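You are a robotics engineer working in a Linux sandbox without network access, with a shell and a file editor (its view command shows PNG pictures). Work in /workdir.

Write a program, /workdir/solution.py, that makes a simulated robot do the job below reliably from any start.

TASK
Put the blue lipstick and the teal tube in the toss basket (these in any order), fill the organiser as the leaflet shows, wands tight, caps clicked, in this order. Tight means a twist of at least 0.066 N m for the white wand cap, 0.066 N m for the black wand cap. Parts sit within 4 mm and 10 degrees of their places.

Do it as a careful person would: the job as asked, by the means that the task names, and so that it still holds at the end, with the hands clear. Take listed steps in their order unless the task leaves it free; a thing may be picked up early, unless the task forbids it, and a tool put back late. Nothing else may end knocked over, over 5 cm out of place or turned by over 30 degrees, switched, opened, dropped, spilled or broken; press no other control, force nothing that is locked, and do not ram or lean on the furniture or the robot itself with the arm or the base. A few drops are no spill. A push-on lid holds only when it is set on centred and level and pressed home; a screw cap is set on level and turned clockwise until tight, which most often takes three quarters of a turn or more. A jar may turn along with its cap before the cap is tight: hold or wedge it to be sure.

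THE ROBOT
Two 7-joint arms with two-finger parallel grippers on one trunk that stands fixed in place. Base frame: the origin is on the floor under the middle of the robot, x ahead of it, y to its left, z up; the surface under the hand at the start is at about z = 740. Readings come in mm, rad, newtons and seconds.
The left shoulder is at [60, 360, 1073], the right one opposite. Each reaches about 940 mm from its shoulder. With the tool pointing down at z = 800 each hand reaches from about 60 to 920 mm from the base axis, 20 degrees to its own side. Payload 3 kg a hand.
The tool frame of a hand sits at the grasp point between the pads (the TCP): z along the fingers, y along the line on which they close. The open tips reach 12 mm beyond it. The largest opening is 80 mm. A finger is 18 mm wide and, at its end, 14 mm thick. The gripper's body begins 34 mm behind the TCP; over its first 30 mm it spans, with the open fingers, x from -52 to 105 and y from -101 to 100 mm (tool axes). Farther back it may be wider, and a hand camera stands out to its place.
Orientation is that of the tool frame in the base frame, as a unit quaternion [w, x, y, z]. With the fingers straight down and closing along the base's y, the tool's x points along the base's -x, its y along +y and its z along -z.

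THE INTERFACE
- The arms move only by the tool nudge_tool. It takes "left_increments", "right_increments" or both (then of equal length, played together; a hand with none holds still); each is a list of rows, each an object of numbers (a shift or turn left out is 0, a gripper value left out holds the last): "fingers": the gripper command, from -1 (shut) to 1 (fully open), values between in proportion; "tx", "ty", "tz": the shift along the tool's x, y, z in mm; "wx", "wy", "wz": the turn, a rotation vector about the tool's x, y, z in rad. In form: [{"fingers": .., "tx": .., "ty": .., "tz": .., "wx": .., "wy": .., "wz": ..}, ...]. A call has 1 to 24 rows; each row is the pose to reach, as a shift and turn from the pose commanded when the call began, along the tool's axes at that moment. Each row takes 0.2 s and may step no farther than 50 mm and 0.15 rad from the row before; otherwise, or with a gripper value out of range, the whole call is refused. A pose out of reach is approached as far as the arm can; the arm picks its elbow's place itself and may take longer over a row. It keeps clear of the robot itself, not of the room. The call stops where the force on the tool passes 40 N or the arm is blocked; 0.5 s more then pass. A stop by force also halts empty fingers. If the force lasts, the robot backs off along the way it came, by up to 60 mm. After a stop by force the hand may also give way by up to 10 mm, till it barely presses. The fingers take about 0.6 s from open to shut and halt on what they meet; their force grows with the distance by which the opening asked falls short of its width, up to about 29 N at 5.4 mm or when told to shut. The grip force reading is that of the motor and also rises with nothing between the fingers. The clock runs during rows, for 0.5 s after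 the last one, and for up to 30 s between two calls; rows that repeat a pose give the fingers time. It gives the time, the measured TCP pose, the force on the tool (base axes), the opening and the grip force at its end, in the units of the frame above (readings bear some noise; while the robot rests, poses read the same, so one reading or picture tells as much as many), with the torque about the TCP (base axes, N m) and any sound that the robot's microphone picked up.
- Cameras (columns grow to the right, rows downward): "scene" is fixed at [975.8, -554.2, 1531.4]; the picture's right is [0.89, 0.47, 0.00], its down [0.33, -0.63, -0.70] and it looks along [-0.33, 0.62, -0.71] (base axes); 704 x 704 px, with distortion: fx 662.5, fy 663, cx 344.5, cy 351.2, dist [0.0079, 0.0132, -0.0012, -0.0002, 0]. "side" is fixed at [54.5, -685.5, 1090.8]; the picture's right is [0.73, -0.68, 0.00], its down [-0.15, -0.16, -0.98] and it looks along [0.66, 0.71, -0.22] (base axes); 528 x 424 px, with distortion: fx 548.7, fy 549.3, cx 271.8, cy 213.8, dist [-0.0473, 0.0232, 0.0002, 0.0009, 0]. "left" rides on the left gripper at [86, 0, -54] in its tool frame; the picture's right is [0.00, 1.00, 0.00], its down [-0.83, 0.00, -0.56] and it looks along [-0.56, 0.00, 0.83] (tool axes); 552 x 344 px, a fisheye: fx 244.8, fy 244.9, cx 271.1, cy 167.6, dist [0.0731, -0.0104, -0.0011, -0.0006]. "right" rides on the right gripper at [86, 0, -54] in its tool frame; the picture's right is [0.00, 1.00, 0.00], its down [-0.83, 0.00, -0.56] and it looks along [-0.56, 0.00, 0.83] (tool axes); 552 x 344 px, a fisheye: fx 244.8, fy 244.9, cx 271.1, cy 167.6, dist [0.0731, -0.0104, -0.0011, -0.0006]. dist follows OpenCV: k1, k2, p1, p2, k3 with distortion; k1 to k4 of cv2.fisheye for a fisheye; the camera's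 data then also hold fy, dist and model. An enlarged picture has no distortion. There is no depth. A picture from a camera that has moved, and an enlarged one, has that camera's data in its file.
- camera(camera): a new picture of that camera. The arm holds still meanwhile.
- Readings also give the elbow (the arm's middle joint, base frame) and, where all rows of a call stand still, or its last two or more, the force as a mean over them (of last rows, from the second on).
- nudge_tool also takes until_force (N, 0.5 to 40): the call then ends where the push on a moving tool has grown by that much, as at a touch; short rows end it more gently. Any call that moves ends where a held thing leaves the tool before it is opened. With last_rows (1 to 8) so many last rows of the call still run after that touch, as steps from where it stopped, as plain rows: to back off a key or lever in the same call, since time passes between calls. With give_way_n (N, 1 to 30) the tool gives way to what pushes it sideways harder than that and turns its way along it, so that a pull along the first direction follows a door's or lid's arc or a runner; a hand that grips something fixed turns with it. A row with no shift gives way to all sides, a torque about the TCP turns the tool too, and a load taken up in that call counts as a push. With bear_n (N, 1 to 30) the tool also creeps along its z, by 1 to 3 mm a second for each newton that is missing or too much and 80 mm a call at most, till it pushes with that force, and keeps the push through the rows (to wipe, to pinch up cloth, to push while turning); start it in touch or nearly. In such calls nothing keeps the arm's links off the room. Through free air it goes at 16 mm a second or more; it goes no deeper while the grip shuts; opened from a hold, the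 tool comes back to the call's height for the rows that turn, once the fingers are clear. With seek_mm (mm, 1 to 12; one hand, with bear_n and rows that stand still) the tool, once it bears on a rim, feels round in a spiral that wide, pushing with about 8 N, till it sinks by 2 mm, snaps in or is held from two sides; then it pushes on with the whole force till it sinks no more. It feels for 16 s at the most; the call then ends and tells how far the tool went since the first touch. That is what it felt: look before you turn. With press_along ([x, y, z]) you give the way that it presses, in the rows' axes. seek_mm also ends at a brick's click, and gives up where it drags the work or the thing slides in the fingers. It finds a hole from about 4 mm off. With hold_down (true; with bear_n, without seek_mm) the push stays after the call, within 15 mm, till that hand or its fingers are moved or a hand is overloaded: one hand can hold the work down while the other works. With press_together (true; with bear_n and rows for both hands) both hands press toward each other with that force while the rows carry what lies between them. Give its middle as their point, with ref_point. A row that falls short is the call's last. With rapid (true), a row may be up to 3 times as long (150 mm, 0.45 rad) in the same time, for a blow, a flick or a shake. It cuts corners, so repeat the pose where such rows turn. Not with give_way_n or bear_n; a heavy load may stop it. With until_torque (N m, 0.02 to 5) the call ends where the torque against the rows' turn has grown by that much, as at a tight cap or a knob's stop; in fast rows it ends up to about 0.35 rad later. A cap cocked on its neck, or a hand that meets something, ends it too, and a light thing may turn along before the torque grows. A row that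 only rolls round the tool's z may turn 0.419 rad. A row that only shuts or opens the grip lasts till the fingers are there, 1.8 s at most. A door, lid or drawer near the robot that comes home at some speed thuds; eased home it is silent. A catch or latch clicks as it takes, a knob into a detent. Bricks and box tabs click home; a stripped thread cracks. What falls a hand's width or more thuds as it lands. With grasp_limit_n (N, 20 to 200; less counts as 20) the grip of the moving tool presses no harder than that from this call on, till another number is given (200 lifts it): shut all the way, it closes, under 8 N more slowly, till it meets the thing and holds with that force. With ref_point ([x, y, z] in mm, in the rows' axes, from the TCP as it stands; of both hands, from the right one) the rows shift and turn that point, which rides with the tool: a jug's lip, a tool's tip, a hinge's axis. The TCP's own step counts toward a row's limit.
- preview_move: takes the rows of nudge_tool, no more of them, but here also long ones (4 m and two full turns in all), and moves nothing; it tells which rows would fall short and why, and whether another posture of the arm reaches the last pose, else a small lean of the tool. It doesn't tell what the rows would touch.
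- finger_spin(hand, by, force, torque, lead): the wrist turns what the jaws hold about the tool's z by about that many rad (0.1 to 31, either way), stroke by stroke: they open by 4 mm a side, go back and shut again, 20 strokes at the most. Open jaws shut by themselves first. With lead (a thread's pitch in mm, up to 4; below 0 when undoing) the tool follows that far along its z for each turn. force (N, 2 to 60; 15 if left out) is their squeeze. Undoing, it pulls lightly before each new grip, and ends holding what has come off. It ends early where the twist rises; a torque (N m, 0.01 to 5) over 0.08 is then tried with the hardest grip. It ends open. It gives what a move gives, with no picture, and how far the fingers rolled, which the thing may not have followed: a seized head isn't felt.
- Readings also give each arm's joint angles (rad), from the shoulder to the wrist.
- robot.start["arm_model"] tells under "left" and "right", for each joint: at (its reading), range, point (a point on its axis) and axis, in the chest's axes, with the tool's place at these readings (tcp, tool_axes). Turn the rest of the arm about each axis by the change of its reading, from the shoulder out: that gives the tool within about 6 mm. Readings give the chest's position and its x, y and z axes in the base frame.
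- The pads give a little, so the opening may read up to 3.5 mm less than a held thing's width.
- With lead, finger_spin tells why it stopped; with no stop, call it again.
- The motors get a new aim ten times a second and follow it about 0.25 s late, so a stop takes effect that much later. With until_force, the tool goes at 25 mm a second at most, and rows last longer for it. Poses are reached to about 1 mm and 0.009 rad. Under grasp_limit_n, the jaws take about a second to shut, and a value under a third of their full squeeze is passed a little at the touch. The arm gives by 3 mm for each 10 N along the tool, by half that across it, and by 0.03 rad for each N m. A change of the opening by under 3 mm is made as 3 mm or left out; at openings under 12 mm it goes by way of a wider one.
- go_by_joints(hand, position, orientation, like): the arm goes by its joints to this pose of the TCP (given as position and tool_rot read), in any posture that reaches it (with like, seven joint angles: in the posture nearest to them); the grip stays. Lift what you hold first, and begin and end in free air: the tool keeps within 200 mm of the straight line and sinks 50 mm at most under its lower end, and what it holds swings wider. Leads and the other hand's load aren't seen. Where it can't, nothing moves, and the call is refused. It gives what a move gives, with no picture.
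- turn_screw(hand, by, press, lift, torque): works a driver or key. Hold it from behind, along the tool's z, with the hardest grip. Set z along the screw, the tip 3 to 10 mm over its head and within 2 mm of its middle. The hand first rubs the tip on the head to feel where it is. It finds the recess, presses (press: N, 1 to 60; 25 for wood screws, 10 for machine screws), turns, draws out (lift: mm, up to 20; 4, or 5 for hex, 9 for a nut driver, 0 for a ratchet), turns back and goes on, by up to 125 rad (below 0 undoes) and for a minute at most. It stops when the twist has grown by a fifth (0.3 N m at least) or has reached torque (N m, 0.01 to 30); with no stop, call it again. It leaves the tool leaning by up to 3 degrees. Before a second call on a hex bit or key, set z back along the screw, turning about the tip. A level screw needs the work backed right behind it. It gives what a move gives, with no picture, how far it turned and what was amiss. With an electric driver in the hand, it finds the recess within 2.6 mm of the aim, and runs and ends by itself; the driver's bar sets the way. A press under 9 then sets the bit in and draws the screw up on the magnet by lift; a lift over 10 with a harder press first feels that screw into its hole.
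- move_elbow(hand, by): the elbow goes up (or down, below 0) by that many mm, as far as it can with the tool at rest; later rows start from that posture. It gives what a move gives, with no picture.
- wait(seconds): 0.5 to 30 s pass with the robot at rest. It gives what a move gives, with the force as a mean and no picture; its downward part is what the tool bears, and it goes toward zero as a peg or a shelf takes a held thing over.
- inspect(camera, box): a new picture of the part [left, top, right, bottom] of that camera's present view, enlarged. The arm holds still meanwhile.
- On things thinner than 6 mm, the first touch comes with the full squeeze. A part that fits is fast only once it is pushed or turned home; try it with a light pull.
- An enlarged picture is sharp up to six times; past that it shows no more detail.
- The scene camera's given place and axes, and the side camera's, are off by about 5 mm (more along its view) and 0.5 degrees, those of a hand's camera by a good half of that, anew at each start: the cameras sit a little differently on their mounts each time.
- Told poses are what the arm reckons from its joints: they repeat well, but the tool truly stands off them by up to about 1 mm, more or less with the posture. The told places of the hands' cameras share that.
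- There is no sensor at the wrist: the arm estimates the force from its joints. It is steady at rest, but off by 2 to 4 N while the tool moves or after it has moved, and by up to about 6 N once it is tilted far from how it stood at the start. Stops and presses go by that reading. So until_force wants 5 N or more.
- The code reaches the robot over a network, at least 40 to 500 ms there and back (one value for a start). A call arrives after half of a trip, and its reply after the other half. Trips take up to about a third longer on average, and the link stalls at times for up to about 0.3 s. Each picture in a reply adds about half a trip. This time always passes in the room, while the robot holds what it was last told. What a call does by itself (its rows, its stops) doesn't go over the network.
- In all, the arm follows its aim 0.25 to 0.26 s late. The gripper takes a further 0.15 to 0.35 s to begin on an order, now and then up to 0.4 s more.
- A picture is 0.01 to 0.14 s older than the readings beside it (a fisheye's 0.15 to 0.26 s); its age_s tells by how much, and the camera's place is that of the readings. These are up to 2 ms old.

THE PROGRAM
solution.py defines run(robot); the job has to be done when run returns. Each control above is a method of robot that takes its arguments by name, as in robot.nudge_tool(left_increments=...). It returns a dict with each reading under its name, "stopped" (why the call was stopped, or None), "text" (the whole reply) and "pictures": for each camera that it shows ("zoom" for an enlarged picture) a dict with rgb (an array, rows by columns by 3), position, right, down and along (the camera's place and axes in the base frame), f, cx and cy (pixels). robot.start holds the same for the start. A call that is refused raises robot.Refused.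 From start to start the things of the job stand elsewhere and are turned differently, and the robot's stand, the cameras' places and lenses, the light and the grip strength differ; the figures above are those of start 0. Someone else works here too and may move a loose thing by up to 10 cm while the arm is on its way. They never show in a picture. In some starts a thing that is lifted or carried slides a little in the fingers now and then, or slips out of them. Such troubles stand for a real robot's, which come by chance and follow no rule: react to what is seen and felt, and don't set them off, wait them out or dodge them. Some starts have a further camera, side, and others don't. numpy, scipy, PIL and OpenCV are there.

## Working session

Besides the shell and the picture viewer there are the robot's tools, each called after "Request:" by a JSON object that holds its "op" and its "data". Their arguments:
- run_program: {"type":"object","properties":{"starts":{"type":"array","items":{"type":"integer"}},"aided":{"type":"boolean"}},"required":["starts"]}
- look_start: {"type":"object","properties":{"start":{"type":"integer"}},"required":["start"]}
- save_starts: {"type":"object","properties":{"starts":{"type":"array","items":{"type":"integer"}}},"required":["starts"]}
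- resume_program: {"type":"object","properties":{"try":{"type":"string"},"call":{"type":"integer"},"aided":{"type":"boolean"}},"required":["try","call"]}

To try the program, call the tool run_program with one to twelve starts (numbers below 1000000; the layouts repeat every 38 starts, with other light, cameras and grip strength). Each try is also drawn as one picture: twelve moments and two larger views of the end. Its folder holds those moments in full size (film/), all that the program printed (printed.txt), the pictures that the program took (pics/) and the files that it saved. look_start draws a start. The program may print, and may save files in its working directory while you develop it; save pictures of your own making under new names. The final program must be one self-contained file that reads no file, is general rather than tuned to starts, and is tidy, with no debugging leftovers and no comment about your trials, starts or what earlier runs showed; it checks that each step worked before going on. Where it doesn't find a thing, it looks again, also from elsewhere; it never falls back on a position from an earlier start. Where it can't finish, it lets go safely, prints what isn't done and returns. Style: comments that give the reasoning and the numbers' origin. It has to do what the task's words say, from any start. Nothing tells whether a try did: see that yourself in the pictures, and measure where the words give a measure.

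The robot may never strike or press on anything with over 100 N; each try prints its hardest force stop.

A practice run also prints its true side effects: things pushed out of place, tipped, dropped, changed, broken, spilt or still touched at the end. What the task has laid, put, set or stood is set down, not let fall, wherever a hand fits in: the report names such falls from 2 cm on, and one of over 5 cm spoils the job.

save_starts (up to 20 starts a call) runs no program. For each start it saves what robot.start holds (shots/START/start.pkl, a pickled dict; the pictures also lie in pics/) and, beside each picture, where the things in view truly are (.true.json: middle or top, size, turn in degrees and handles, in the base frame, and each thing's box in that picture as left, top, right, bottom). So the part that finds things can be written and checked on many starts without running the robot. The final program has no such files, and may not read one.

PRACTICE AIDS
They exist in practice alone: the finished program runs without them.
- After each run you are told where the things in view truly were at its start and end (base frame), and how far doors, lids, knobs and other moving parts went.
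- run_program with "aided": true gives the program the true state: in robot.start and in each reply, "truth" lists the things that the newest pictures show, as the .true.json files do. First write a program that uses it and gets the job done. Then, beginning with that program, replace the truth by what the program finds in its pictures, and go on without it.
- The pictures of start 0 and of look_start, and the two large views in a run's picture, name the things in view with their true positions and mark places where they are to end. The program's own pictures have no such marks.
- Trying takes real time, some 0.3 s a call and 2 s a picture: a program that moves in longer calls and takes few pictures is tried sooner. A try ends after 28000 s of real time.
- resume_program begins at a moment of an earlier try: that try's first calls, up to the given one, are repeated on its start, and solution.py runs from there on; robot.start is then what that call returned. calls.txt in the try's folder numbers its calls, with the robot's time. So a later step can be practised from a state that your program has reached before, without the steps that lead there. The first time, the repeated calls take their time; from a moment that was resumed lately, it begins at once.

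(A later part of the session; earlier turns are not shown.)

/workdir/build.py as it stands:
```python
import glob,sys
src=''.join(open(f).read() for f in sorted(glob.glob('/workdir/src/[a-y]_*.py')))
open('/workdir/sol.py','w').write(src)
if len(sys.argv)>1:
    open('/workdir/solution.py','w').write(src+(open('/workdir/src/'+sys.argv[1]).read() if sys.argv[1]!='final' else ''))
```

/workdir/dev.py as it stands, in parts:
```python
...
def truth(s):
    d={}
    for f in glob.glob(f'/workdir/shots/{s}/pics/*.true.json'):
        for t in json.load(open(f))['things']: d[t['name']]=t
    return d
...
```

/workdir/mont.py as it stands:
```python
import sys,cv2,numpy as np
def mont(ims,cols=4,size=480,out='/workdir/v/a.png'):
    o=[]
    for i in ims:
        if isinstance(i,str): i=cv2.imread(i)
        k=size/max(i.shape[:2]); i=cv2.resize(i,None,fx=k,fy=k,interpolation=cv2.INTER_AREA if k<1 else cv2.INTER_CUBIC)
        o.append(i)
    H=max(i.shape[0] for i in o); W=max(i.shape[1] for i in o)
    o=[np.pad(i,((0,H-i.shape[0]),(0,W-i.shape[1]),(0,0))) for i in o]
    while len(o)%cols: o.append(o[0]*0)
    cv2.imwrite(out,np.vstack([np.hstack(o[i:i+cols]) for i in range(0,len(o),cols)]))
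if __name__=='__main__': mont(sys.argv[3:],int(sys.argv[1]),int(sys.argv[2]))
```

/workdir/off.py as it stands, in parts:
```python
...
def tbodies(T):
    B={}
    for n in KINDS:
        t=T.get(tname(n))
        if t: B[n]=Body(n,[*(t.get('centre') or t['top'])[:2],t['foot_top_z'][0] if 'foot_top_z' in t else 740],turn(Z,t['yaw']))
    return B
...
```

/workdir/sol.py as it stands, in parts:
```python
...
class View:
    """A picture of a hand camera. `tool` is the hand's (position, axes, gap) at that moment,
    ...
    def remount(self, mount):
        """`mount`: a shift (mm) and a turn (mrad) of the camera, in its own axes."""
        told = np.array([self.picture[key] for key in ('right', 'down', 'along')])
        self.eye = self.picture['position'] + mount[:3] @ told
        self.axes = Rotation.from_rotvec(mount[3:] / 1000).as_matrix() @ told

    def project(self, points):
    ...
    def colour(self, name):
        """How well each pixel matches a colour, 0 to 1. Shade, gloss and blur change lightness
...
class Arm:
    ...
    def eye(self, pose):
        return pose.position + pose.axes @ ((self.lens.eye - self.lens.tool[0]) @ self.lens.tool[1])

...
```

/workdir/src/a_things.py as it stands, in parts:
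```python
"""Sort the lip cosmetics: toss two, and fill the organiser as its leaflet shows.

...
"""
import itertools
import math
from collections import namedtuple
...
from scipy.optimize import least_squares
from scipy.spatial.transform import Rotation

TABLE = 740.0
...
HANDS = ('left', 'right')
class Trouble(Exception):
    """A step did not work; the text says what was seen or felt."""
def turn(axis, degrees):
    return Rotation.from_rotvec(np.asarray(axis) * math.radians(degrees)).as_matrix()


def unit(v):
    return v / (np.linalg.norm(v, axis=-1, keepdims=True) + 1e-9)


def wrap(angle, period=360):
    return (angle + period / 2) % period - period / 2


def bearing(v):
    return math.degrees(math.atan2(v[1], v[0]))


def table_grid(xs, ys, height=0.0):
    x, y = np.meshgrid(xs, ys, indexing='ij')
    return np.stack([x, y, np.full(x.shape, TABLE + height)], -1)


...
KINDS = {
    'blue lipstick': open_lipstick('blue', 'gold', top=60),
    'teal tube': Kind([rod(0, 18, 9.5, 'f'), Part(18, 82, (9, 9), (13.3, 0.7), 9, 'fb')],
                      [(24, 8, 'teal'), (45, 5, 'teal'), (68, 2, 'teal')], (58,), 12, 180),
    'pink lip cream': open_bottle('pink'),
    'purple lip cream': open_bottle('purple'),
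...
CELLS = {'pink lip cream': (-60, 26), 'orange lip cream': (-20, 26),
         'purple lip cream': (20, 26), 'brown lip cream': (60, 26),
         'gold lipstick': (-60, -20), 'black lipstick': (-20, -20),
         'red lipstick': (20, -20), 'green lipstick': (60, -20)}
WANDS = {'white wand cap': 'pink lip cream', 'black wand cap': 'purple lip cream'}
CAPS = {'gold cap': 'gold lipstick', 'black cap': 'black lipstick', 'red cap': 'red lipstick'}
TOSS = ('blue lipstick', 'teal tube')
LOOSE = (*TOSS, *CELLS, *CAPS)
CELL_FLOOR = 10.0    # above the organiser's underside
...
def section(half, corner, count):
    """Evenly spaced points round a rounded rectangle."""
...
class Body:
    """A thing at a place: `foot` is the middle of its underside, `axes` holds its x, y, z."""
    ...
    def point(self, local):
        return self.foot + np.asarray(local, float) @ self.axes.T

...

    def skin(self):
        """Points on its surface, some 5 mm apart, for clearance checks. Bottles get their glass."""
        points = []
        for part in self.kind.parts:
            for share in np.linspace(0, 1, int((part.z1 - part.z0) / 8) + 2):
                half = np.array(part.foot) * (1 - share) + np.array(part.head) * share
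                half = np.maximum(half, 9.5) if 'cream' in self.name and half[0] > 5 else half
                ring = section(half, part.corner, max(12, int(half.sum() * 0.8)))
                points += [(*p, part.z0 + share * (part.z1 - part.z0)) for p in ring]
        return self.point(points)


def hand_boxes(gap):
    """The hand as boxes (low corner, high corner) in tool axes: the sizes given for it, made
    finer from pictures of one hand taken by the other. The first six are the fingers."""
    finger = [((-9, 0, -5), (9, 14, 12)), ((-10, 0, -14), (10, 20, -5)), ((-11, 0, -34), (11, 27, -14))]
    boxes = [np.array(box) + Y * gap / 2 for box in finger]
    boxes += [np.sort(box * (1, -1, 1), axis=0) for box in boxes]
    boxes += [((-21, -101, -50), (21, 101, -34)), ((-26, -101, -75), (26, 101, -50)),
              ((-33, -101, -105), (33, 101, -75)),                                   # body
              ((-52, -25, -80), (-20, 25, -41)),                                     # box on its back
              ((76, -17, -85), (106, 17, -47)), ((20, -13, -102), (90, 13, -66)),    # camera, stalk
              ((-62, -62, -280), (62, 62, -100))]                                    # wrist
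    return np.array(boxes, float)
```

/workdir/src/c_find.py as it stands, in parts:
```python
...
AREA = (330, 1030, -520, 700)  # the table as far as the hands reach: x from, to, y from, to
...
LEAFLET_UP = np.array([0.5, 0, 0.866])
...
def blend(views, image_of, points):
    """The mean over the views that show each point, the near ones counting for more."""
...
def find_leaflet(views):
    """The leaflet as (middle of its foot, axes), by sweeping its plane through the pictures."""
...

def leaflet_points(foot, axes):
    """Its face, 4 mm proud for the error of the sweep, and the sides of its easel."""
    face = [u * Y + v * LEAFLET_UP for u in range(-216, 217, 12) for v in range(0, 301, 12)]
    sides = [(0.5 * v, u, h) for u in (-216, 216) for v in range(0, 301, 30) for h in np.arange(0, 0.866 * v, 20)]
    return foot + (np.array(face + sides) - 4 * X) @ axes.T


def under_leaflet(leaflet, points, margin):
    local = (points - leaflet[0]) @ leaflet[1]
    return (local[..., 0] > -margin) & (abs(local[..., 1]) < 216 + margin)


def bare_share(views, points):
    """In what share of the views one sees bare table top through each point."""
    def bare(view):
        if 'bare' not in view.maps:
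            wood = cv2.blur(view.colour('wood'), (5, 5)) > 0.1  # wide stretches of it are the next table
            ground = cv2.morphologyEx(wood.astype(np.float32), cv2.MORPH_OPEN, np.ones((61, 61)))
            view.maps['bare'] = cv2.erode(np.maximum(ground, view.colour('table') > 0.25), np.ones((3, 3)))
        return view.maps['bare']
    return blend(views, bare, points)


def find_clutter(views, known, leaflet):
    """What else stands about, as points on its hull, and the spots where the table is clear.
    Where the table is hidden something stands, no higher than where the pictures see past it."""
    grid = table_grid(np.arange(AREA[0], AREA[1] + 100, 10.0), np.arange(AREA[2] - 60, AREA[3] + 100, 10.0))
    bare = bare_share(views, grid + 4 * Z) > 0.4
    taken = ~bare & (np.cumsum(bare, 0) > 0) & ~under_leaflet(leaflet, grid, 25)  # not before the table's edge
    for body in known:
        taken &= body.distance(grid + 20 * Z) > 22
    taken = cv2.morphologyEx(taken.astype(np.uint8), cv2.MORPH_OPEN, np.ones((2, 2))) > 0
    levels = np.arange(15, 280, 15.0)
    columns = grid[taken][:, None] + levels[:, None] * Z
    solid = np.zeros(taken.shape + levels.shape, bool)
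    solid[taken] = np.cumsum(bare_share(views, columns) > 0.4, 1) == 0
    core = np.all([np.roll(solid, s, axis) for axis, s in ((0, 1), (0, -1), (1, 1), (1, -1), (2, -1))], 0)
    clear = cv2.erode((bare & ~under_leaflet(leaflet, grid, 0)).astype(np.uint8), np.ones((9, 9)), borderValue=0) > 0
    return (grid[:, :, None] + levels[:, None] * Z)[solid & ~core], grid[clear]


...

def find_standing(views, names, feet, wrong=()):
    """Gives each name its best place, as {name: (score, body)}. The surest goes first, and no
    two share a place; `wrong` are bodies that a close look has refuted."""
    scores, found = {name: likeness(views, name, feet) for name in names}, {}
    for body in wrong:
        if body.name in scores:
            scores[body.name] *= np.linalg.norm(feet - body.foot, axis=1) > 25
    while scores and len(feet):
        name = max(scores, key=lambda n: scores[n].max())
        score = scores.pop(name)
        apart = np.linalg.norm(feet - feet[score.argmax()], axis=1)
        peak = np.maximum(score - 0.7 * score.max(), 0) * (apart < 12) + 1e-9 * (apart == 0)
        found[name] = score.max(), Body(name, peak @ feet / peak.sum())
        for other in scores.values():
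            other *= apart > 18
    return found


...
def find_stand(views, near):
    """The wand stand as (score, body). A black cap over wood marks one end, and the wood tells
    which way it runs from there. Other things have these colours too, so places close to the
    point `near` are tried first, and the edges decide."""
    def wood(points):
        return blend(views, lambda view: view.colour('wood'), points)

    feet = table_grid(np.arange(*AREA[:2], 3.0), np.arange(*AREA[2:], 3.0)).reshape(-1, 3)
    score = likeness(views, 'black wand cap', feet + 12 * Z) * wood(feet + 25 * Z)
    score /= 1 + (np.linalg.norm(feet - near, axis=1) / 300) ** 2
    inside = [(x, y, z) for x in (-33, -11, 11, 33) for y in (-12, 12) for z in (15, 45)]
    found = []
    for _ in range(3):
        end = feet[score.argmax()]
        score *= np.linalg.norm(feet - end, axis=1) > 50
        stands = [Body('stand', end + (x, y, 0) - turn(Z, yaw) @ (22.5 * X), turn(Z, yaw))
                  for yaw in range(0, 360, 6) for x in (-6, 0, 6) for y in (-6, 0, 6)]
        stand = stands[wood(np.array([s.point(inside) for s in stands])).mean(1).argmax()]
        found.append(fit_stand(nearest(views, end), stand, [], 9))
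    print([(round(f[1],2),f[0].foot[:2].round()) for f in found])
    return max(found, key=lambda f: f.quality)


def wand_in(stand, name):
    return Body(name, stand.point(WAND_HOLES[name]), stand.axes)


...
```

View /workdir/v/a.png

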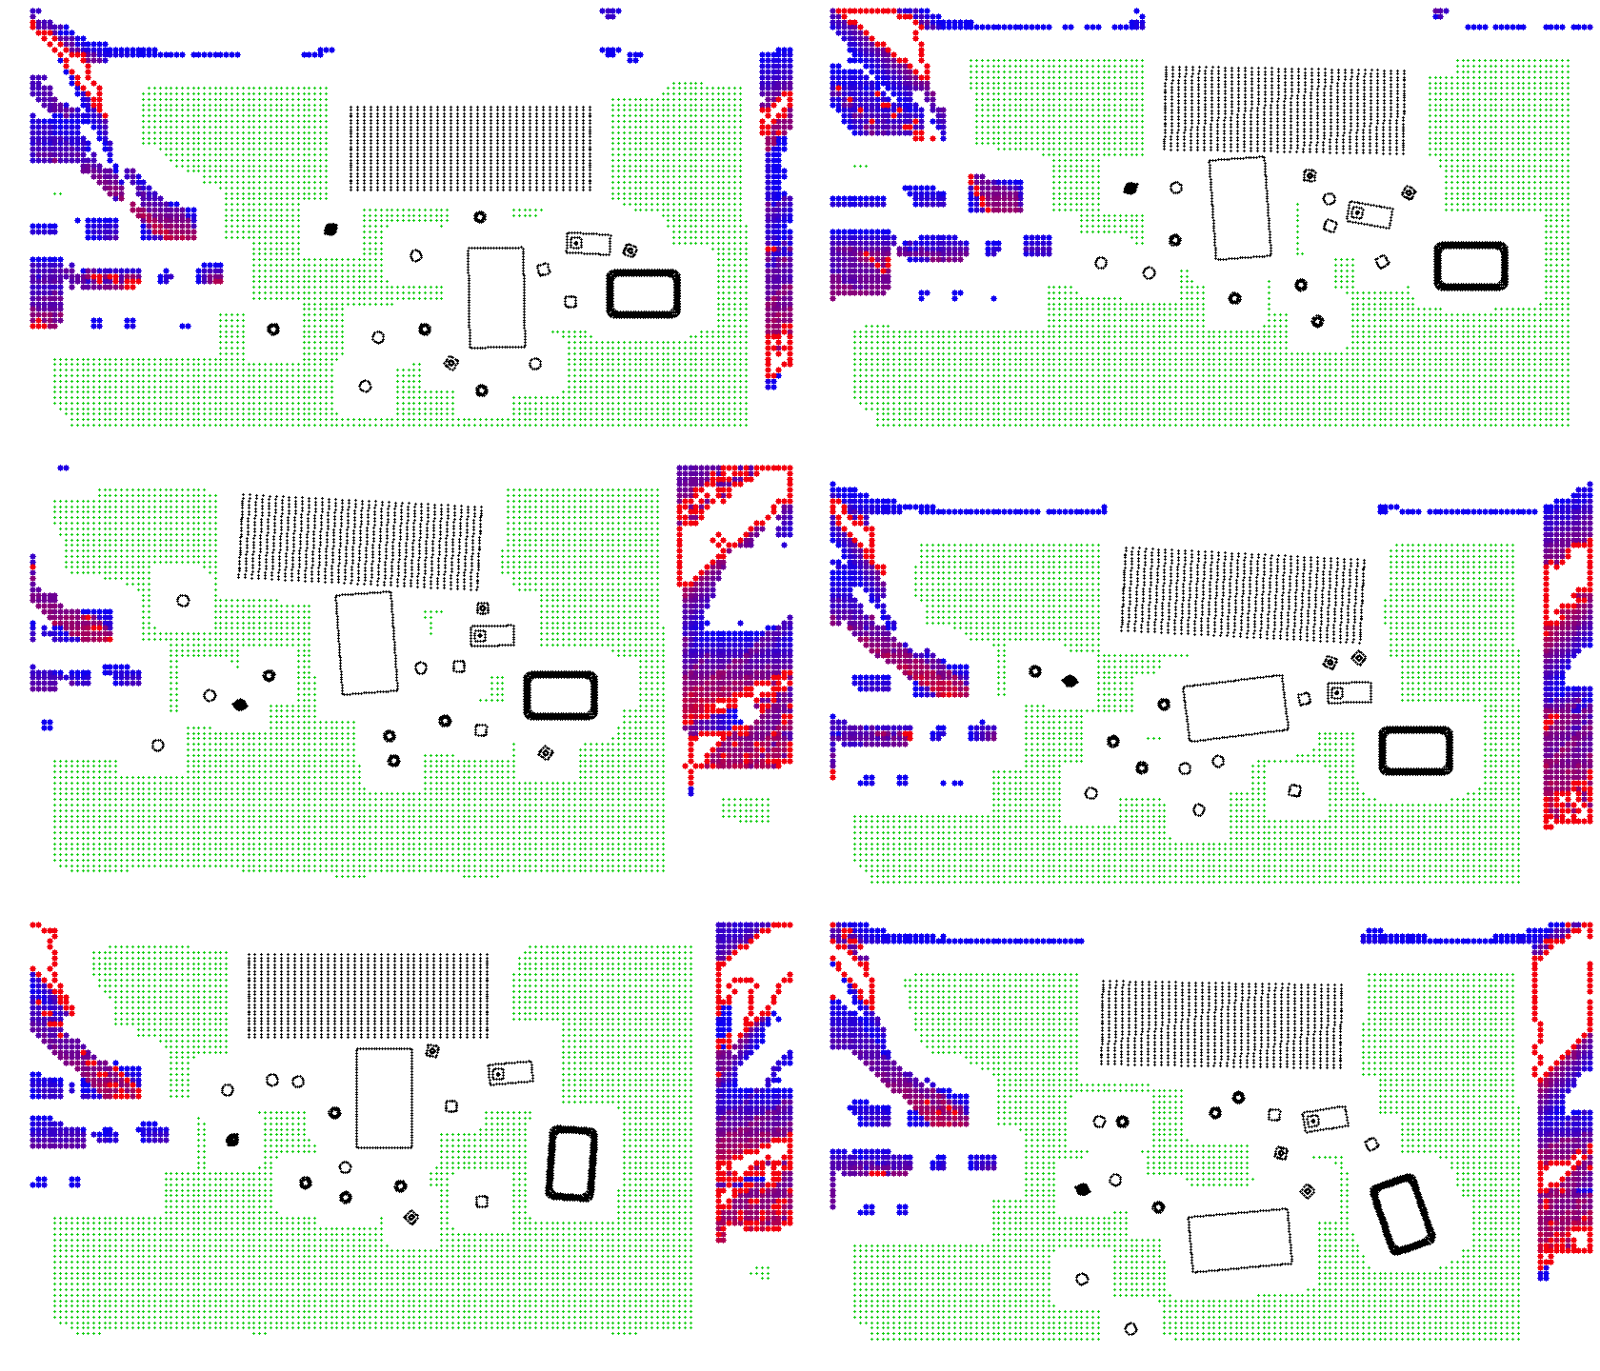

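```bash
cd /workdir && export OMP_NUM_THREADS=1 && python - <<'EOF'
s=open('src/c_find.py').read()
s=s.replace("    print([(round(f[1],2),f[0].foot[:2].round()) for f in found])\n","")
s=s.replace('"""The wand stand as (score, body). A black','"""The fit of the wand stand. A black')
a=s.index("def leaflet_points("); b=s.index("def find_standing(")
s=s[:a]+'''def leaflet_points(foot, axes):
    """Its face and the sides of its easel, set proud by the sweep's error of 4 mm and 2 degrees."""
    face = [u * Y + v * LEAFLET_UP for u in range(-216, 217, 12) for v in range(0, 301, 12)]
    sides = [(0.5 * v, u, h) for u in (-216, 216) for v in range(0, 301, 30) for h in np.arange(0, 0.866 * v, 20)]
    points = np.array(face + sides)
    return foot + (points - (4 + 0.03 * abs(points[:, 1:2])) * X) @ axes.T


def under_leaflet(leaflet, points, margin):
    local = (points - leaflet[0]) @ leaflet[1]
    return (local[..., 0] > -margin) & (abs(local[..., 1]) < 216 + margin)


def bare_share(views, points):
    """In what share of the views one sees bare table top through each point."""
    def bare(view):
        if 'bare' not in view.maps:
            view.maps['bare'] = cv2.erode((view.colour('table') > 0.25).astype(np.float32), np.ones((3, 3)))
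        return view.maps['bare']
    return blend(views, bare, points)


def covered(views, grid, leaflet):
    """Where on the grid something hides the table: beyond its front edge, and not the leaflet."""
    bare = bare_share(views, grid + 8 * Z) > 0.55
    return ~bare & (np.cumsum(bare, 0) > 3) & ~under_leaflet(leaflet, grid, 5), bare


def find_clutter(views, known, leaflet):
    """What else stands about, as points on its hull, and the spots where the table is clear.
    Where the table is hidden something stands, no higher than where the pictures see past it."""
    grid = table_grid(np.arange(AREA[0], AREA[1] + 30, 10.0), np.arange(AREA[2], AREA[3] + 100, 10.0))
    taken, bare = covered(views, grid, leaflet)
    taken &= ~under_leaflet(leaflet, grid, 25)
    for body in known:
        taken &= body.distance(grid + 15 * Z) > 25
    taken = cv2.morphologyEx(taken.astype(np.uint8), cv2.MORPH_OPEN, np.ones((2, 2))) > 0
    levels = np.arange(15, 280, 15.0)
    solid = np.zeros(taken.shape + levels.shape, bool)
    solid[taken] = np.cumsum(bare_share(views, grid[taken][:, None] + levels[:, None] * Z) > 0.4, 1) == 0
    core = np.all([np.roll(solid, s, axis) for axis, s in ((0, 1), (0, -1), (1, 1), (1, -1), (2, -1))], 0)
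    clear = cv2.erode((bare & ~under_leaflet(leaflet, grid, 0)).astype(np.uint8), np.ones((9, 9)), borderValue=0) > 0
    return (grid[:, :, None] + levels[:, None] * Z)[solid & ~core], grid[clear]


def open_places(views, known, leaflet):
    """Where on the table a small thing could be: not bare, and not taken by a known thing."""
    feet = table_grid(np.arange(*AREA[:2], 3.0), np.arange(*AREA[2:], 3.0))
    feet = feet[covered(views, feet, leaflet)[0]]
    for body in known:
        feet = feet[body.distance(feet + 12 * Z) > 8]
    return feet


'''+s[b:]
open('src/c_find.py','w').write(s)

s=open('src/a_things.py').read()
s=s.replace("import itertools\n","import functools\nimport itertools\n")
a=s.index("    def skin(self):"); b=s.index("def hand_boxes(")
s=s[:a]+'''    @functools.cached_property
    def skin(self):
        """Points on its surface, some 5 mm apart, for clearance checks. Bottles get their glass."""
        points = [(x, y, 30) for x in range(-80, 81, 10) for y in range(-40, 41, 10)] * (self.name == 'organiser')
        for part in self.kind.parts:
            for share in np.linspace(0, 1, int((part.z1 - part.z0) / 8) + 2):
                half = np.array(part.foot) * (1 - share) + np.array(part.head) * share
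                half = np.maximum(half, 9.5) if 'cream' in self.name and half[0] > 5 else half
                ring = section(half, part.corner, max(12, int(half.sum() * 0.8)))
                points += [(*p, part.z0 + share * (part.z1 - part.z0)) for p in ring]
        return self.point(points)


'''+s[b:]
open('src/a_things.py','w').write(s)
EOF
cat > src/d_arm.py <<'EOF'


# ----------------------------------------------------------------------------- the arms
# The fingers point down. `yaw` turns the hand about the vertical (at 0 the camera is on the
# robot's side and the fingers close along y); it is not wrapped, as the wrist can't turn
# endlessly. `tilt` leans the fingers away from the camera's side, about the line they close on.
class Pose(namedtuple('Pose', 'position yaw tilt')):
    @functools.cached_property
    def axes(self):
        return turn(Z, self.yaw) @ np.diag([-1.0, 1, -1]) @ turn(Y, -self.tilt)

    def shifted(self, shift):
        return Pose(self.position + shift, self.yaw, self.tilt)

    def at_height(self, z):
        return self.shifted((z - self.position[2]) * Z)

    def towards(self, other, step=45, angle=7.5):
        """Poses on the way to the other; the steps keep under a row's 50 mm and 0.15 rad."""
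        count = max(1, math.ceil(max(np.linalg.norm(other.position - self.position) / step,
                                     math.hypot(other.yaw - self.yaw, other.tilt - self.tilt) / angle)))
        return [Pose(*(a + (b - a) * i / count for a, b in zip(self, other))) for i in range(1, count + 1)]


def holding(held, foot, yaw):
    """The pose at this yaw that has the held thing (a body in tool axes) upright at `foot`."""
    up = held.axes[:, 2]
    pose = Pose(foot, yaw, math.degrees(math.atan2(-up[0], -up[2])))
    return pose.shifted(-pose.axes @ held.foot)


def in_hand(name, grip, tilt):
    """An upright thing in tool axes, as a grip at that height and tilt leaves it."""
    axes = Pose(None, 0, tilt).axes.T
    return Body(name, axes @ (-grip * Z), axes)


class Arm:
    """One arm with its hand and its camera."""
    STRETCH = 704  # shoulder to wrist: 719 by the arm's model, less a margin from the straight elbow

    def __init__(self, robot, hand):
        self.robot, self.hand, self.side = robot, hand, 1 if hand == 'left' else -1
        start = robot.start
        self.shoulder = start['chest position'] + np.array(start['arm_model'][hand]['point'][0]) @ start['chest axes']
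        self.home = Pose(np.array([330, 500 * self.side, 1030.0]), 0, 0)  # out of the other's way
        self.pose = Pose(None, 0.0, 0.0)
        self.read(start)
        self.held = None  # the thing in the fingers, as a body in tool axes
        self.mount, self.white = np.zeros(6), np.full(3, 150)
        self.lens = self.view(start['pictures'][hand])

    def read(self, reply):
        w, *xyz = reply[f'{self.hand}_tool_rot']
        self.axes = Rotation.from_quat([*xyz, w]).as_matrix()
        self.gap = reply[f'{self.hand}_finger_gap']
        yaw = self.pose.yaw + wrap(bearing(self.axes[:, 1]) - 90 - self.pose.yaw)
        tilt = math.degrees(math.atan2(-self.axes[2, 0], -self.axes[2, 2]))
        self.pose = Pose(np.array(reply[f'{self.hand}_position'], float), yaw, tilt)
        return reply

    def stretch(self, pose):
        """The wrist is 207 behind the TCP and 88 off the tool's axis, towards the shoulder."""
        line = pose.position - self.shoulder
        along = line @ pose.axes[:, 2]
        return math.hypot(along - 207, math.sqrt(max(line @ line - along ** 2, 0)) - 88)

    def twist(self, pose):
        """How far the last joint is from the middle of its range, which is 164 degrees either
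        way. That middle lies 45 degrees inward of the way the arm points."""
        return pose.yaw - bearing(pose.position - self.shoulder) + 45 * self.side

    def reaches(self, pose):
        """The margin on the twist is for the elbow, which the arm places itself; the limit on y
        keeps the hand off the other one at its home."""
        return (abs(self.twist(pose)) < 146 - abs(pose.tilt) / 3 and 260 < self.stretch(pose) < self.STRETCH
                and self.side * pose.position[1] > -270)

    def send(self, shifts, turns, **options):
        """Shifts (base axes) and turns (tool axes) are counted from the measured pose, so each
        move also takes out what the one before it missed."""
        rows = [dict(zip(('tx', 'ty', 'tz', 'wx', 'wy', 'wz'), map(float, (*shift @ self.axes, *rotation))))
                for shift, rotation in zip(shifts, turns)]
        return self.read(self.robot.nudge_tool(**{f'{self.hand}_increments': rows}, **options))

    def follow(self, poses, **options):
        """Goes through the poses, in calls of at most 24 rows and less than half a turn."""
        while True:
            poses = self.pose.towards(poses[0]) + poses[1:]
            rows = list(itertools.takewhile(lambda p: abs(p.yaw - self.pose.yaw) < 165, poses[:24]))
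            reply = self.send([p.position - self.pose.position for p in rows],
                              [Rotation.from_matrix(self.axes.T @ p.axes).as_rotvec() for p in rows], **options)
            poses = poses[len(rows):]
            if reply['stopped'] or not poses:
                return reply

    def go(self, pose, step=45, angle=7.5, **options):
        return self.follow(self.pose.towards(pose, step, angle), **options)

    def slide(self, shift, step, **options):
        """A straight move that leaves the orientation alone."""
        count = min(24, int(np.linalg.norm(shift) / step) + 1)
        return self.send([shift * (i + 1) / count for i in range(count)], np.zeros((count, 3)), **options)

    def set_gap(self, gap, **options):
        rows = [{'fingers': gap / 40 - 1}, {}, {}]
        return self.read(self.robot.nudge_tool(**{f'{self.hand}_increments': rows}, **options))

    def settle(self):
        """A picture is older than the pose told with it, so the arm must have come to rest."""
        for _ in range(8):
            before = self.pose.position
            reply = self.read(self.robot.wait(seconds=0.5))
            if np.linalg.norm(self.pose.position - before) < 0.25:
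                break
        return reply

    def view(self, picture):
        return View(picture, (self.pose.position, self.axes, self.gap), self.white, self.mount)

    def look(self):
        self.settle()
        return self.view(self.robot.camera(camera=self.hand)['pictures'][self.hand])

    def zoom(self, points, margin=12):
        """An enlarged picture of the points; a box under a sixth of the picture adds no detail."""
        self.settle()
        self.lens.remount(self.mount)
        pixels = self.lens.project(self.lens.tool[0] + (points - self.pose.position) @ self.axes @ self.lens.tool[1].T)
        size = np.array(self.lens.rgb.shape[1::-1])
        pixels = np.clip(pixels, 0, size)
        half = int(np.clip(np.ptp(pixels, axis=0).max() / 2 + margin, size[0] / 12, size[1] / 2 - 1))
        u, v = np.clip((pixels.min(0) + pixels.max(0)) / 2, half, size - half).astype(int).tolist()
        box = [u - half, v - half, u + half, v + half]
        return self.view(self.robot.inspect(camera=self.hand, box=box)['pictures']['zoom'])

    def load(self):
        """The held thing in the base frame."""
        return Body(self.held.name, self.pose.position + self.axes @ self.held.foot, self.axes @ self.held.axes)

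    def hold(self, body):
        self.held = Body(body.name, (body.foot - self.pose.position) @ self.axes, self.axes.T @ body.axes)
EOF
cat > src/e_plan.py <<'EOF'


# ----------------------------------------------------------------------------- planning
# Where a thing is to go: the name of what takes it (None for the table), the place of its
# foot, its yaw (None if any will do), and the height of its foot as it enters.
Goal = namedtuple('Goal', 'base foot yaw entry')
Plan = namedtuple('Plan', 'cost arm pose')
NO_PLAN = Plan(math.inf, None, None)
TILTS = (0, 10, 20, 30, 45, -10)
EYE = np.array([86, 0, -54])  # the hand camera in tool axes
RELEASE = 5                   # the fingers open this much wider than the thing to let it go
SEAT = 15.7                   # a wand's tip over its bottle's foot, when set on but not screwed


def cheapest(plans):
    return min(plans, key=lambda plan: plan.cost, default=NO_PLAN)


def clearances(pose, boxes, points):
    """The distance of each box (tool axes) from the points and from the table."""
    low = np.minimum(boxes[:, 0] * pose.axes[2], boxes[:, 1] * pose.axes[2]).sum(1) + pose.position[2]
    points = points[points[:, 2] > low.min() - 30]
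    local = (points - pose.position) @ pose.axes
    local = local[((local > boxes[:, 0].min(0) - 30) & (local < boxes[:, 1].max(0) + 30)).all(1), None]
    out = np.maximum(boxes[:, 0] - local, local - boxes[:, 1])
    distance = np.sqrt((np.maximum(out, 0) ** 2).sum(2)) + np.minimum(out.max(2), 0)
    return np.minimum(distance.min(0, initial=30), low - TABLE)


class Room:
    """What is known of the table, and the choice of poses and ways on it."""

    def __init__(self, arms):
        self.arms = arms
        self.things = {}  # name: body, for all that is not in a hand
        self.leaflet = None
        self.sheet = self.clutter = self.clear = np.zeros((0, 3))

    def others(self, *names):
        return [body for body in self.things.values() if body.name not in names]

    def obstacles(self, *names):
        return np.vstack([self.sheet] + [body.skin for body in self.others(*names)])

    def goal(self, name):
        if name in TOSS:
            basket = self.things['basket']
            return Goal('basket', basket.point((48 * TOSS.index(name) - 24, 0, 2)), None, TABLE + basket.height)
        if name in CELLS:
            organiser = self.things['organiser']
            return Goal('organiser', organiser.point((*CELLS[name], CELL_FLOOR)),
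                        organiser.yaw if KINDS[name].period else None, organiser.foot[2] + organiser.height)
        base = self.things[WANDS.get(name) or CAPS[name]]
        if name in WANDS:
            return Goal(base.name, base.point(SEAT * Z), None, base.foot[2] + base.height)
        return Goal(base.name, base.point(base.kind.parts[0].z1 * Z), None, base.foot[2] + base.height)

    def cost(self, arm, pose, gap, points, watched):
        """Infinite if the pose is out of reach or the hand would touch something; else it grows
        as clearance and reach run short, or if the camera's sight of `watched` is blocked.
        The hand comes straight down, so only its lowest pose needs to be checked."""
        if not (arm.reaches(pose) and arm.reaches(pose.shifted(110 * Z))):
            return math.inf
        boxes = hand_boxes(gap)
        room = clearances(pose, boxes, points)
        fingers, rest = room[:6].min(), room[6:].min()
        if fingers < 0.5 or rest < 2.5:
            return math.inf
        sight = pose.position + pose.axes @ EYE + 35 * Z - watched
        along = np.clip((points - watched) @ sight / (sight @ sight), 0.1, 1)
        blocked = np.linalg.norm(points - watched - along[:, None] * sight, axis=1).min() < 6
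        clutter = clearances(pose, boxes, self.clutter).min()  # its hull is too big, so it only counts against
        return (2 * math.exp(-fingers / 3) + 3 * math.exp(-rest / 6) + 2 * math.exp(-max(clutter, -10) / 10)
                + math.exp((arm.stretch(pose) - arm.STRETCH) / 20) + 0.5 * blocked
                + abs(pose.tilt) / 100 + (arm.twist(pose) / 300) ** 2)

    def nearby(self, point, *names):
        points = self.obstacles(*names)
        return points[np.linalg.norm((points - point)[:, :2], axis=1) < 260]

    def best_pick(self, arm, body, grip, tilt):
        """A thing with flats is taken on them, or a little askew: it turns as the jaws shut."""
        period, points = body.kind.period, self.nearby(body.foot, body.name)
        yaws = [(body.yaw + t + skew, abs(skew) / 15) for t in range(-360, 361, period) for skew in (0, -12, 12)
                ] if period else [(yaw, 0) for yaw in range(-270, 270, 10)]
        poses = [(Pose(body.point(grip * Z), yaw, tilt), extra) for yaw, extra in yaws]
        watched = body.point(body.height * 0.6 * Z)
        return cheapest(Plan(self.cost(arm, pose, body.kind.width + 12, points, watched) + extra, arm, pose)
                        for pose, extra in poses)

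    def best_place(self, arm, held, goal):
        points = self.nearby(goal.foot, held.name)
        yaws = range(-270, 270, 10) if goal.yaw is None else goal.yaw + np.arange(-360, 361, 90)
        watched = np.r_[goal.foot[:2], goal.entry + 12]
        return cheapest(Plan(self.cost(arm, pose, held.kind.width + RELEASE, points, watched), arm, pose)
                        for pose in (holding(held, goal.foot, yaw) for yaw in yaws))

    def best_grip(self, body, goal):
        """The pick that costs least together with the placing it leads to."""
        plans = []
        for arm, tilt, grip in itertools.product(self.arms, TILTS, body.kind.grips):
            place = self.best_place(arm, in_hand(body.name, grip, tilt), goal)
            if place.cost < cheapest(plans).cost:
                pick = self.best_pick(arm, body, grip, tilt)
                plans.append(pick._replace(cost=pick.cost + place.cost + 0.1 * body.kind.grips.index(grip)))
        return cheapest(plans)

    def free_spot(self, name):
        """A goal on the open table, within easy reach of both arms."""
        points = np.vstack([self.obstacles(name)[::4], self.clutter])
        spots = self.clear[::3]
        room = cKDTree(points[:, :2]).query(spots[:, :2])[0]
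        reach = np.max([np.linalg.norm((spots - arm.shoulder)[:, :2], axis=1) for arm in self.arms], 0)
        if not len(spots) or room.max() < 45:
            raise Trouble('there is no free spot on the table')
        return Goal(None, spots[np.argmax(np.minimum(room, 120) - 0.3 * reach)], None, TABLE)

    def way(self, arm, goal):
        """Poses up, across and down: as low as passes everything by 20 mm, and drawn back towards
        the shoulder if there is no room to turn the hand where it is."""
        boxes, start = hand_boxes(arm.gap), arm.pose
        if arm.held:
            boxes = np.vstack([boxes, [[arm.held.skin.min(0), arm.held.skin.max(0)]]])
        points, lowest = self.obstacles(), max(start.position[2], goal.position[2])
        best = -math.inf, None
        for back, rise in sorted(itertools.product((0, 60, 140), range(0, 200, 25)), key=sum):
            ends = [pose.at_height(lowest + rise) for pose in (start, goal)]
            drawn = [pose.shifted(back * unit((arm.shoulder - pose.position) * (1, 1, 0))) for pose in ends]
            corners = [ends[0], *drawn, ends[1]] if back else ends
            across = [pose for a, b in zip(corners, corners[1:]) for pose in a.towards(b, 20, 10)]
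            room = min(20, 3 * (arm.STRETCH + 14 - max(map(arm.stretch, across))))
            for pose in across:
                if room > best[0]:
                    room = min(room, clearances(pose, boxes, points).min(),
                               max(8, clearances(pose, boxes, self.clutter).min()))
            if room > best[0]:
                best = room, [start, *corners, goal]
            if room >= 20:
                break
        if best[0] < 3:
            raise Trouble('there is no clear way for the hand')
        # The arm cuts corners, so each is held for one more row.
        return [pose for a, b in zip(best[1], best[1][1:]) for pose in a.towards(b) + [b]]
EOF
sed -i 's/^from scipy.spatial.transform import Rotation/from scipy.spatial import cKDTree\nfrom scipy.spatial.transform import Rotation/' src/a_things.py
cat > t15.py <<'EOF'
# planner on all layouts with the truth
from off import *
from dev import start
class R:
    def __init__(s,st): s.start=st
for s in map(int,sys.argv[1:]):
    st=start(s); arms=[Arm(R(st),h) for h in HANDS]; T=truth(s); B=tbodies(T)
    missing=[n for n in (*LOOSE,'white wand cap','basket','organiser') if n not in B]
    if 'white wand cap' not in B or 'basket' not in B: print(s,'missing',missing); continue
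    room=Room(arms); room.things=B
    B['stand']=Body('stand',B['white wand cap'].point((22.5,0,-12)),B['white wand cap'].axes); B['black wand cap']=wand_in(B['stand'],'black wand cap')
    V=[]
    for a in arms:
        a.white=np.median(st['pictures'][a.hand]['rgb'][60:220,100:450].reshape(-1,3),0); V.append(a.view(st['pictures'][a.hand]))
    L=find_leaflet(V); L=(L[0],np.eye(3)); room.sheet=leaflet_points(*L); room.clear=table_grid(np.arange(370,700,10.),np.arange(-300,300,10.)).reshape(-1,3)
    out='%2d org %s %4.0f leaf %s %s|'%(s,B['organiser'].foot[:2].round().astype(int),B['organiser'].yaw,L[0][:2].astype(int),missing or ''); t0=time.time()
    order=[*TOSS,*list(CELLS)[:4],*WANDS,*list(CELLS)[4:],*CAPS]
    for n in order:
        g=room.goal(n)
        if n in B:
            p=room.best_grip(B[n],g); tag='%s%d:%.1f'%(p.arm.hand[0],p.pose.tilt,p.cost) if p.arm else 'NONE'
            if p.cost>3 and n not in WANDS:
                sp=room.free_spot(n); p1=room.best_grip(B[n],sp); p2=room.best_grip(Body(n,sp.foot),g)
                tag+='>'+'+'.join('%s%d:%.1f'%(q.arm.hand[0],q.pose.tilt,q.cost) if q.arm else 'FAIL' for q in(p1,p2))
            out+=' '+tag
        else: out+=' ?'
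        B[n]=Body(n,g.foot-(3.7*Z if n in WANDS else 0),B['organiser'].axes)
    print(out,round(time.time()-t0),flush=True)
EOF
python build.py && (python t15.py $(seq 0 18) > o1.txt & python t15.py $(seq 19 37) > o2.txt; wait; cat o1.txt o2.txt)
```

```text
 0 org [637  49]  -96 leaf [858 -37] | r0:inf>l0:0.2+r0:0.3 r0:inf>l0:0.3+r0:0.3 l0:inf>l0:inf+l0:0.3 l0:0.3 r20:1.9 r0:0.3 r0:1.0 r0:0.5 l30:1.0 l30:2.0 l30:1.6 l20:1.1 l10:0.9 l30:2.5 l0:1.1 13
 1 org [736  65]  -25 leaf [873  63] | l30:2.0 r0:inf>l0:0.4+r0:0.3 l0:0.3 l0:0.3 l0:2.0 r45:1.5 r-10:1.4 r20:1.3 l-10:1.1 r30:1.9 r20:inf>l20:0.9+r30:1.7 r20:1.6 l0:0.8 l0:1.1 l0:1.3 10
 2 org [571  50]  146 leaf [903  27] | l45:5.5>l0:0.4+r0:0.3 r0:inf>l0:0.3+r0:0.3 l0:0.3 r20:1.0 l20:1.2 r10:0.7 l10:0.8 r10:0.7 l-10:0.8 l30:1.9 l30:1.5 l0:inf>l0:inf+l0:0.7 l20:1.2 r0:1.2 l0:1.3 14
 3 org [601 -49] -179 leaf [803   3] | r0:0.3 r0:inf>l0:0.2+r0:0.3 r0:0.5 r0:0.3 r20:2.7 r0:0.3 r0:0.3 r0:0.3 l-10:1.0 l30:inf>r0:0.7+l30:2.2 l30:1.4 l0:0.7 r0:0.7 l0:1.4 l0:1.1 15
 4 org [668  19]  -94 leaf [860  27] | r0:0.3 l-10:0.7 l0:0.3 r0:0.4 r30:2.3 r0:0.3 r0:1.2 r10:0.6 l-10:0.9 r30:1.9 r30:1.5 l0:0.8 l10:0.9 l0:inf>l0:inf+l0:1.1 l0:1.2 12
19 org [549  53]  -85 leaf [867  82] | l10:0.8 l20:1.0 l20:0.8 r20:0.9 r30:1.0 r0:0.3 r0:0.4 r0:0.4 l20:1.6 l30:2.0 l30:1.7 l0:0.8 r0:0.8 l0:1.1 l0:1.1 12
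20 org [764 121]   80 leaf [844   9] | l0:0.3 l0:0.4 l0:inf>r20:0.7+l0:0.3 l0:0.4 l20:1.4 l10:0.6 r-10:1.6 r30:1.4 l0:1.7 NONE>l0:0.2+FAIL NONE>l0:0.2+FAIL l0:1.1 l0:1.4 l10:2.4 l0:1.4 9
21 org [646 109]  -90 leaf [817 117] | l0:0.3 l0:0.4 l0:0.3 l0:0.2 l0:inf>r-10:1.5+l0:2.6 l0:0.3 l0:0.5 l10:0.7 l30:1.0 l30:inf>l10:0.7+l30:2.1 l30:1.5 l0:0.7 l0:0.8 l10:1.6 l0:1.1 14
22 org [622   6]  -40 leaf [922 243] | r0:inf>l0:0.2+r0:0.3 r45:3.2>l0:0.3+r0:0.3 r10:1.6 r0:0.3 r45:3.2>l30:1.3+r30:1.1 r0:0.4 r0:0.8 r10:0.6 l-10:0.9 r30:2.2 l-10:inf>l30:1.8+r30:1.4 l20:1.2 l0:inf>l0:inf+l0:0.7 l0:1.3 l0:1.1 15
23 org [543 197] -167 leaf [866  69] | l20:1.0 l20:inf>l0:inf+r0:0.3 l0:0.3 l0:0.3 l30:1.1 r10:0.9 r0:0.8 r0:0.4 l-10:1.0 l30:2.2 l30:1.7 l0:0.7 l10:0.8 l20:2.0 l0:1.1 10
24 org [662 -30] -174 leaf [909  -1] | r10:0.7 l10:0.7 r0:0.6 r0:0.3 l20:1.2 r20:1.1 r0:0.8 r0:0.5 l30:0.9 l20:inf>r20:1.7+l30:1.9 l30:1.6 l30:1.3 r0:0.8 l0:1.2 l0:1.1 14Traceback (most recent call last):
  File "/workdir/t15.py", line 23, in <module>
    sp=room.free_spot(n); p1=room.best_grip(B[n],sp); p2=room.best_grip(Body(n,sp.foot),g)
                             ~~~~~~~~~~~~~~^^^^^^^^^
  File "/workdir/sol.py", line 951, in best_grip
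    place = self.best_place(arm, in_hand(body.name, grip, tilt), goal)
  File "/workdir/sol.py", line 944, in best_place
    return cheapest(Plan(self.cost(arm, pose, held.kind.width + RELEASE, points, watched), arm, pose)
                    for pose in (holding(held, goal.foot, yaw) for yaw in yaws))
  File "/workdir/sol.py", line 865, in cheapest
    return min(plans, key=lambda plan: plan.cost, default=NO_PLAN)
  File "/workdir/sol.py", line 944, in <genexpr>
    return cheapest(Plan(self.cost(arm, pose, held.kind.width + RELEASE, points, watched), arm, pose)
                         ~~~~~~~~~^^^^^^^^^^^^^^^^^^^^^^^^^^^^^^^^^^^^^^^^^^^^^^^^^^^^^^^
  File "/workdir/sol.py", line 920, in cost
    blocked = np.linalg.norm(points - watched - along[:, None] * sight, axis=1).min() < 6
              ~~~~~~~~~~~~~~~~~~~~~~~~~~~~~~~~~~~~~~~~~~~~~~~~~~~~~~~~~~~~~~~~~~~~~^^
    return umr_minimum(a, axis, None, out, keepdims, initial, where)
ValueError: zero-size array to reduction operation minimum which has no identity
Traceback (most recent call last):
  File "/workdir/t15.py", line 21, in <module>
    p=room.best_grip(B[n],g); tag='%s%d:%.1f'%(p.arm.hand[0],p.pose.tilt,p.cost) if p.arm else 'NONE'
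  File "/workdir/sol.py", line 953, in best_grip
    pick = self.best_pick(arm, body, grip, tilt)
  File "/workdir/sol.py", line 937, in best_pick
    return cheapest(Plan(self.cost(arm, pose, body.kind.width + 12, points, watched) + extra, arm, pose)
  File "/workdir/sol.py", line 865, in cheapest
    return min(plans, key=lambda plan: plan.cost, default=NO_PLAN)
  File "/workdir/sol.py", line 937, in <genexpr>
    return cheapest(Plan(self.cost(arm, pose, body.kind.width + 12, points, watched) + extra, arm, pose)
                         ~~~~~~~~~^^^^^^^^^^^^^^^^^^^^^^^^^^^^^^^^^^^^^^^^^^^^^^^^^^
  File "/workdir/sol.py", line 920, in cost
    blocked = np.linalg.norm(points - watched - along[:, None] * sight, axis=1).min() < 6
              ~~~~~~~~~~~~~~~~~~~~~~~~~~~~~~~~~~~~~~~~~~~~~~~~~~~~~~~~~~~~~~~~~~~~~^^
ValueError: zero-size array to reduction operation minimum which has no identity
```

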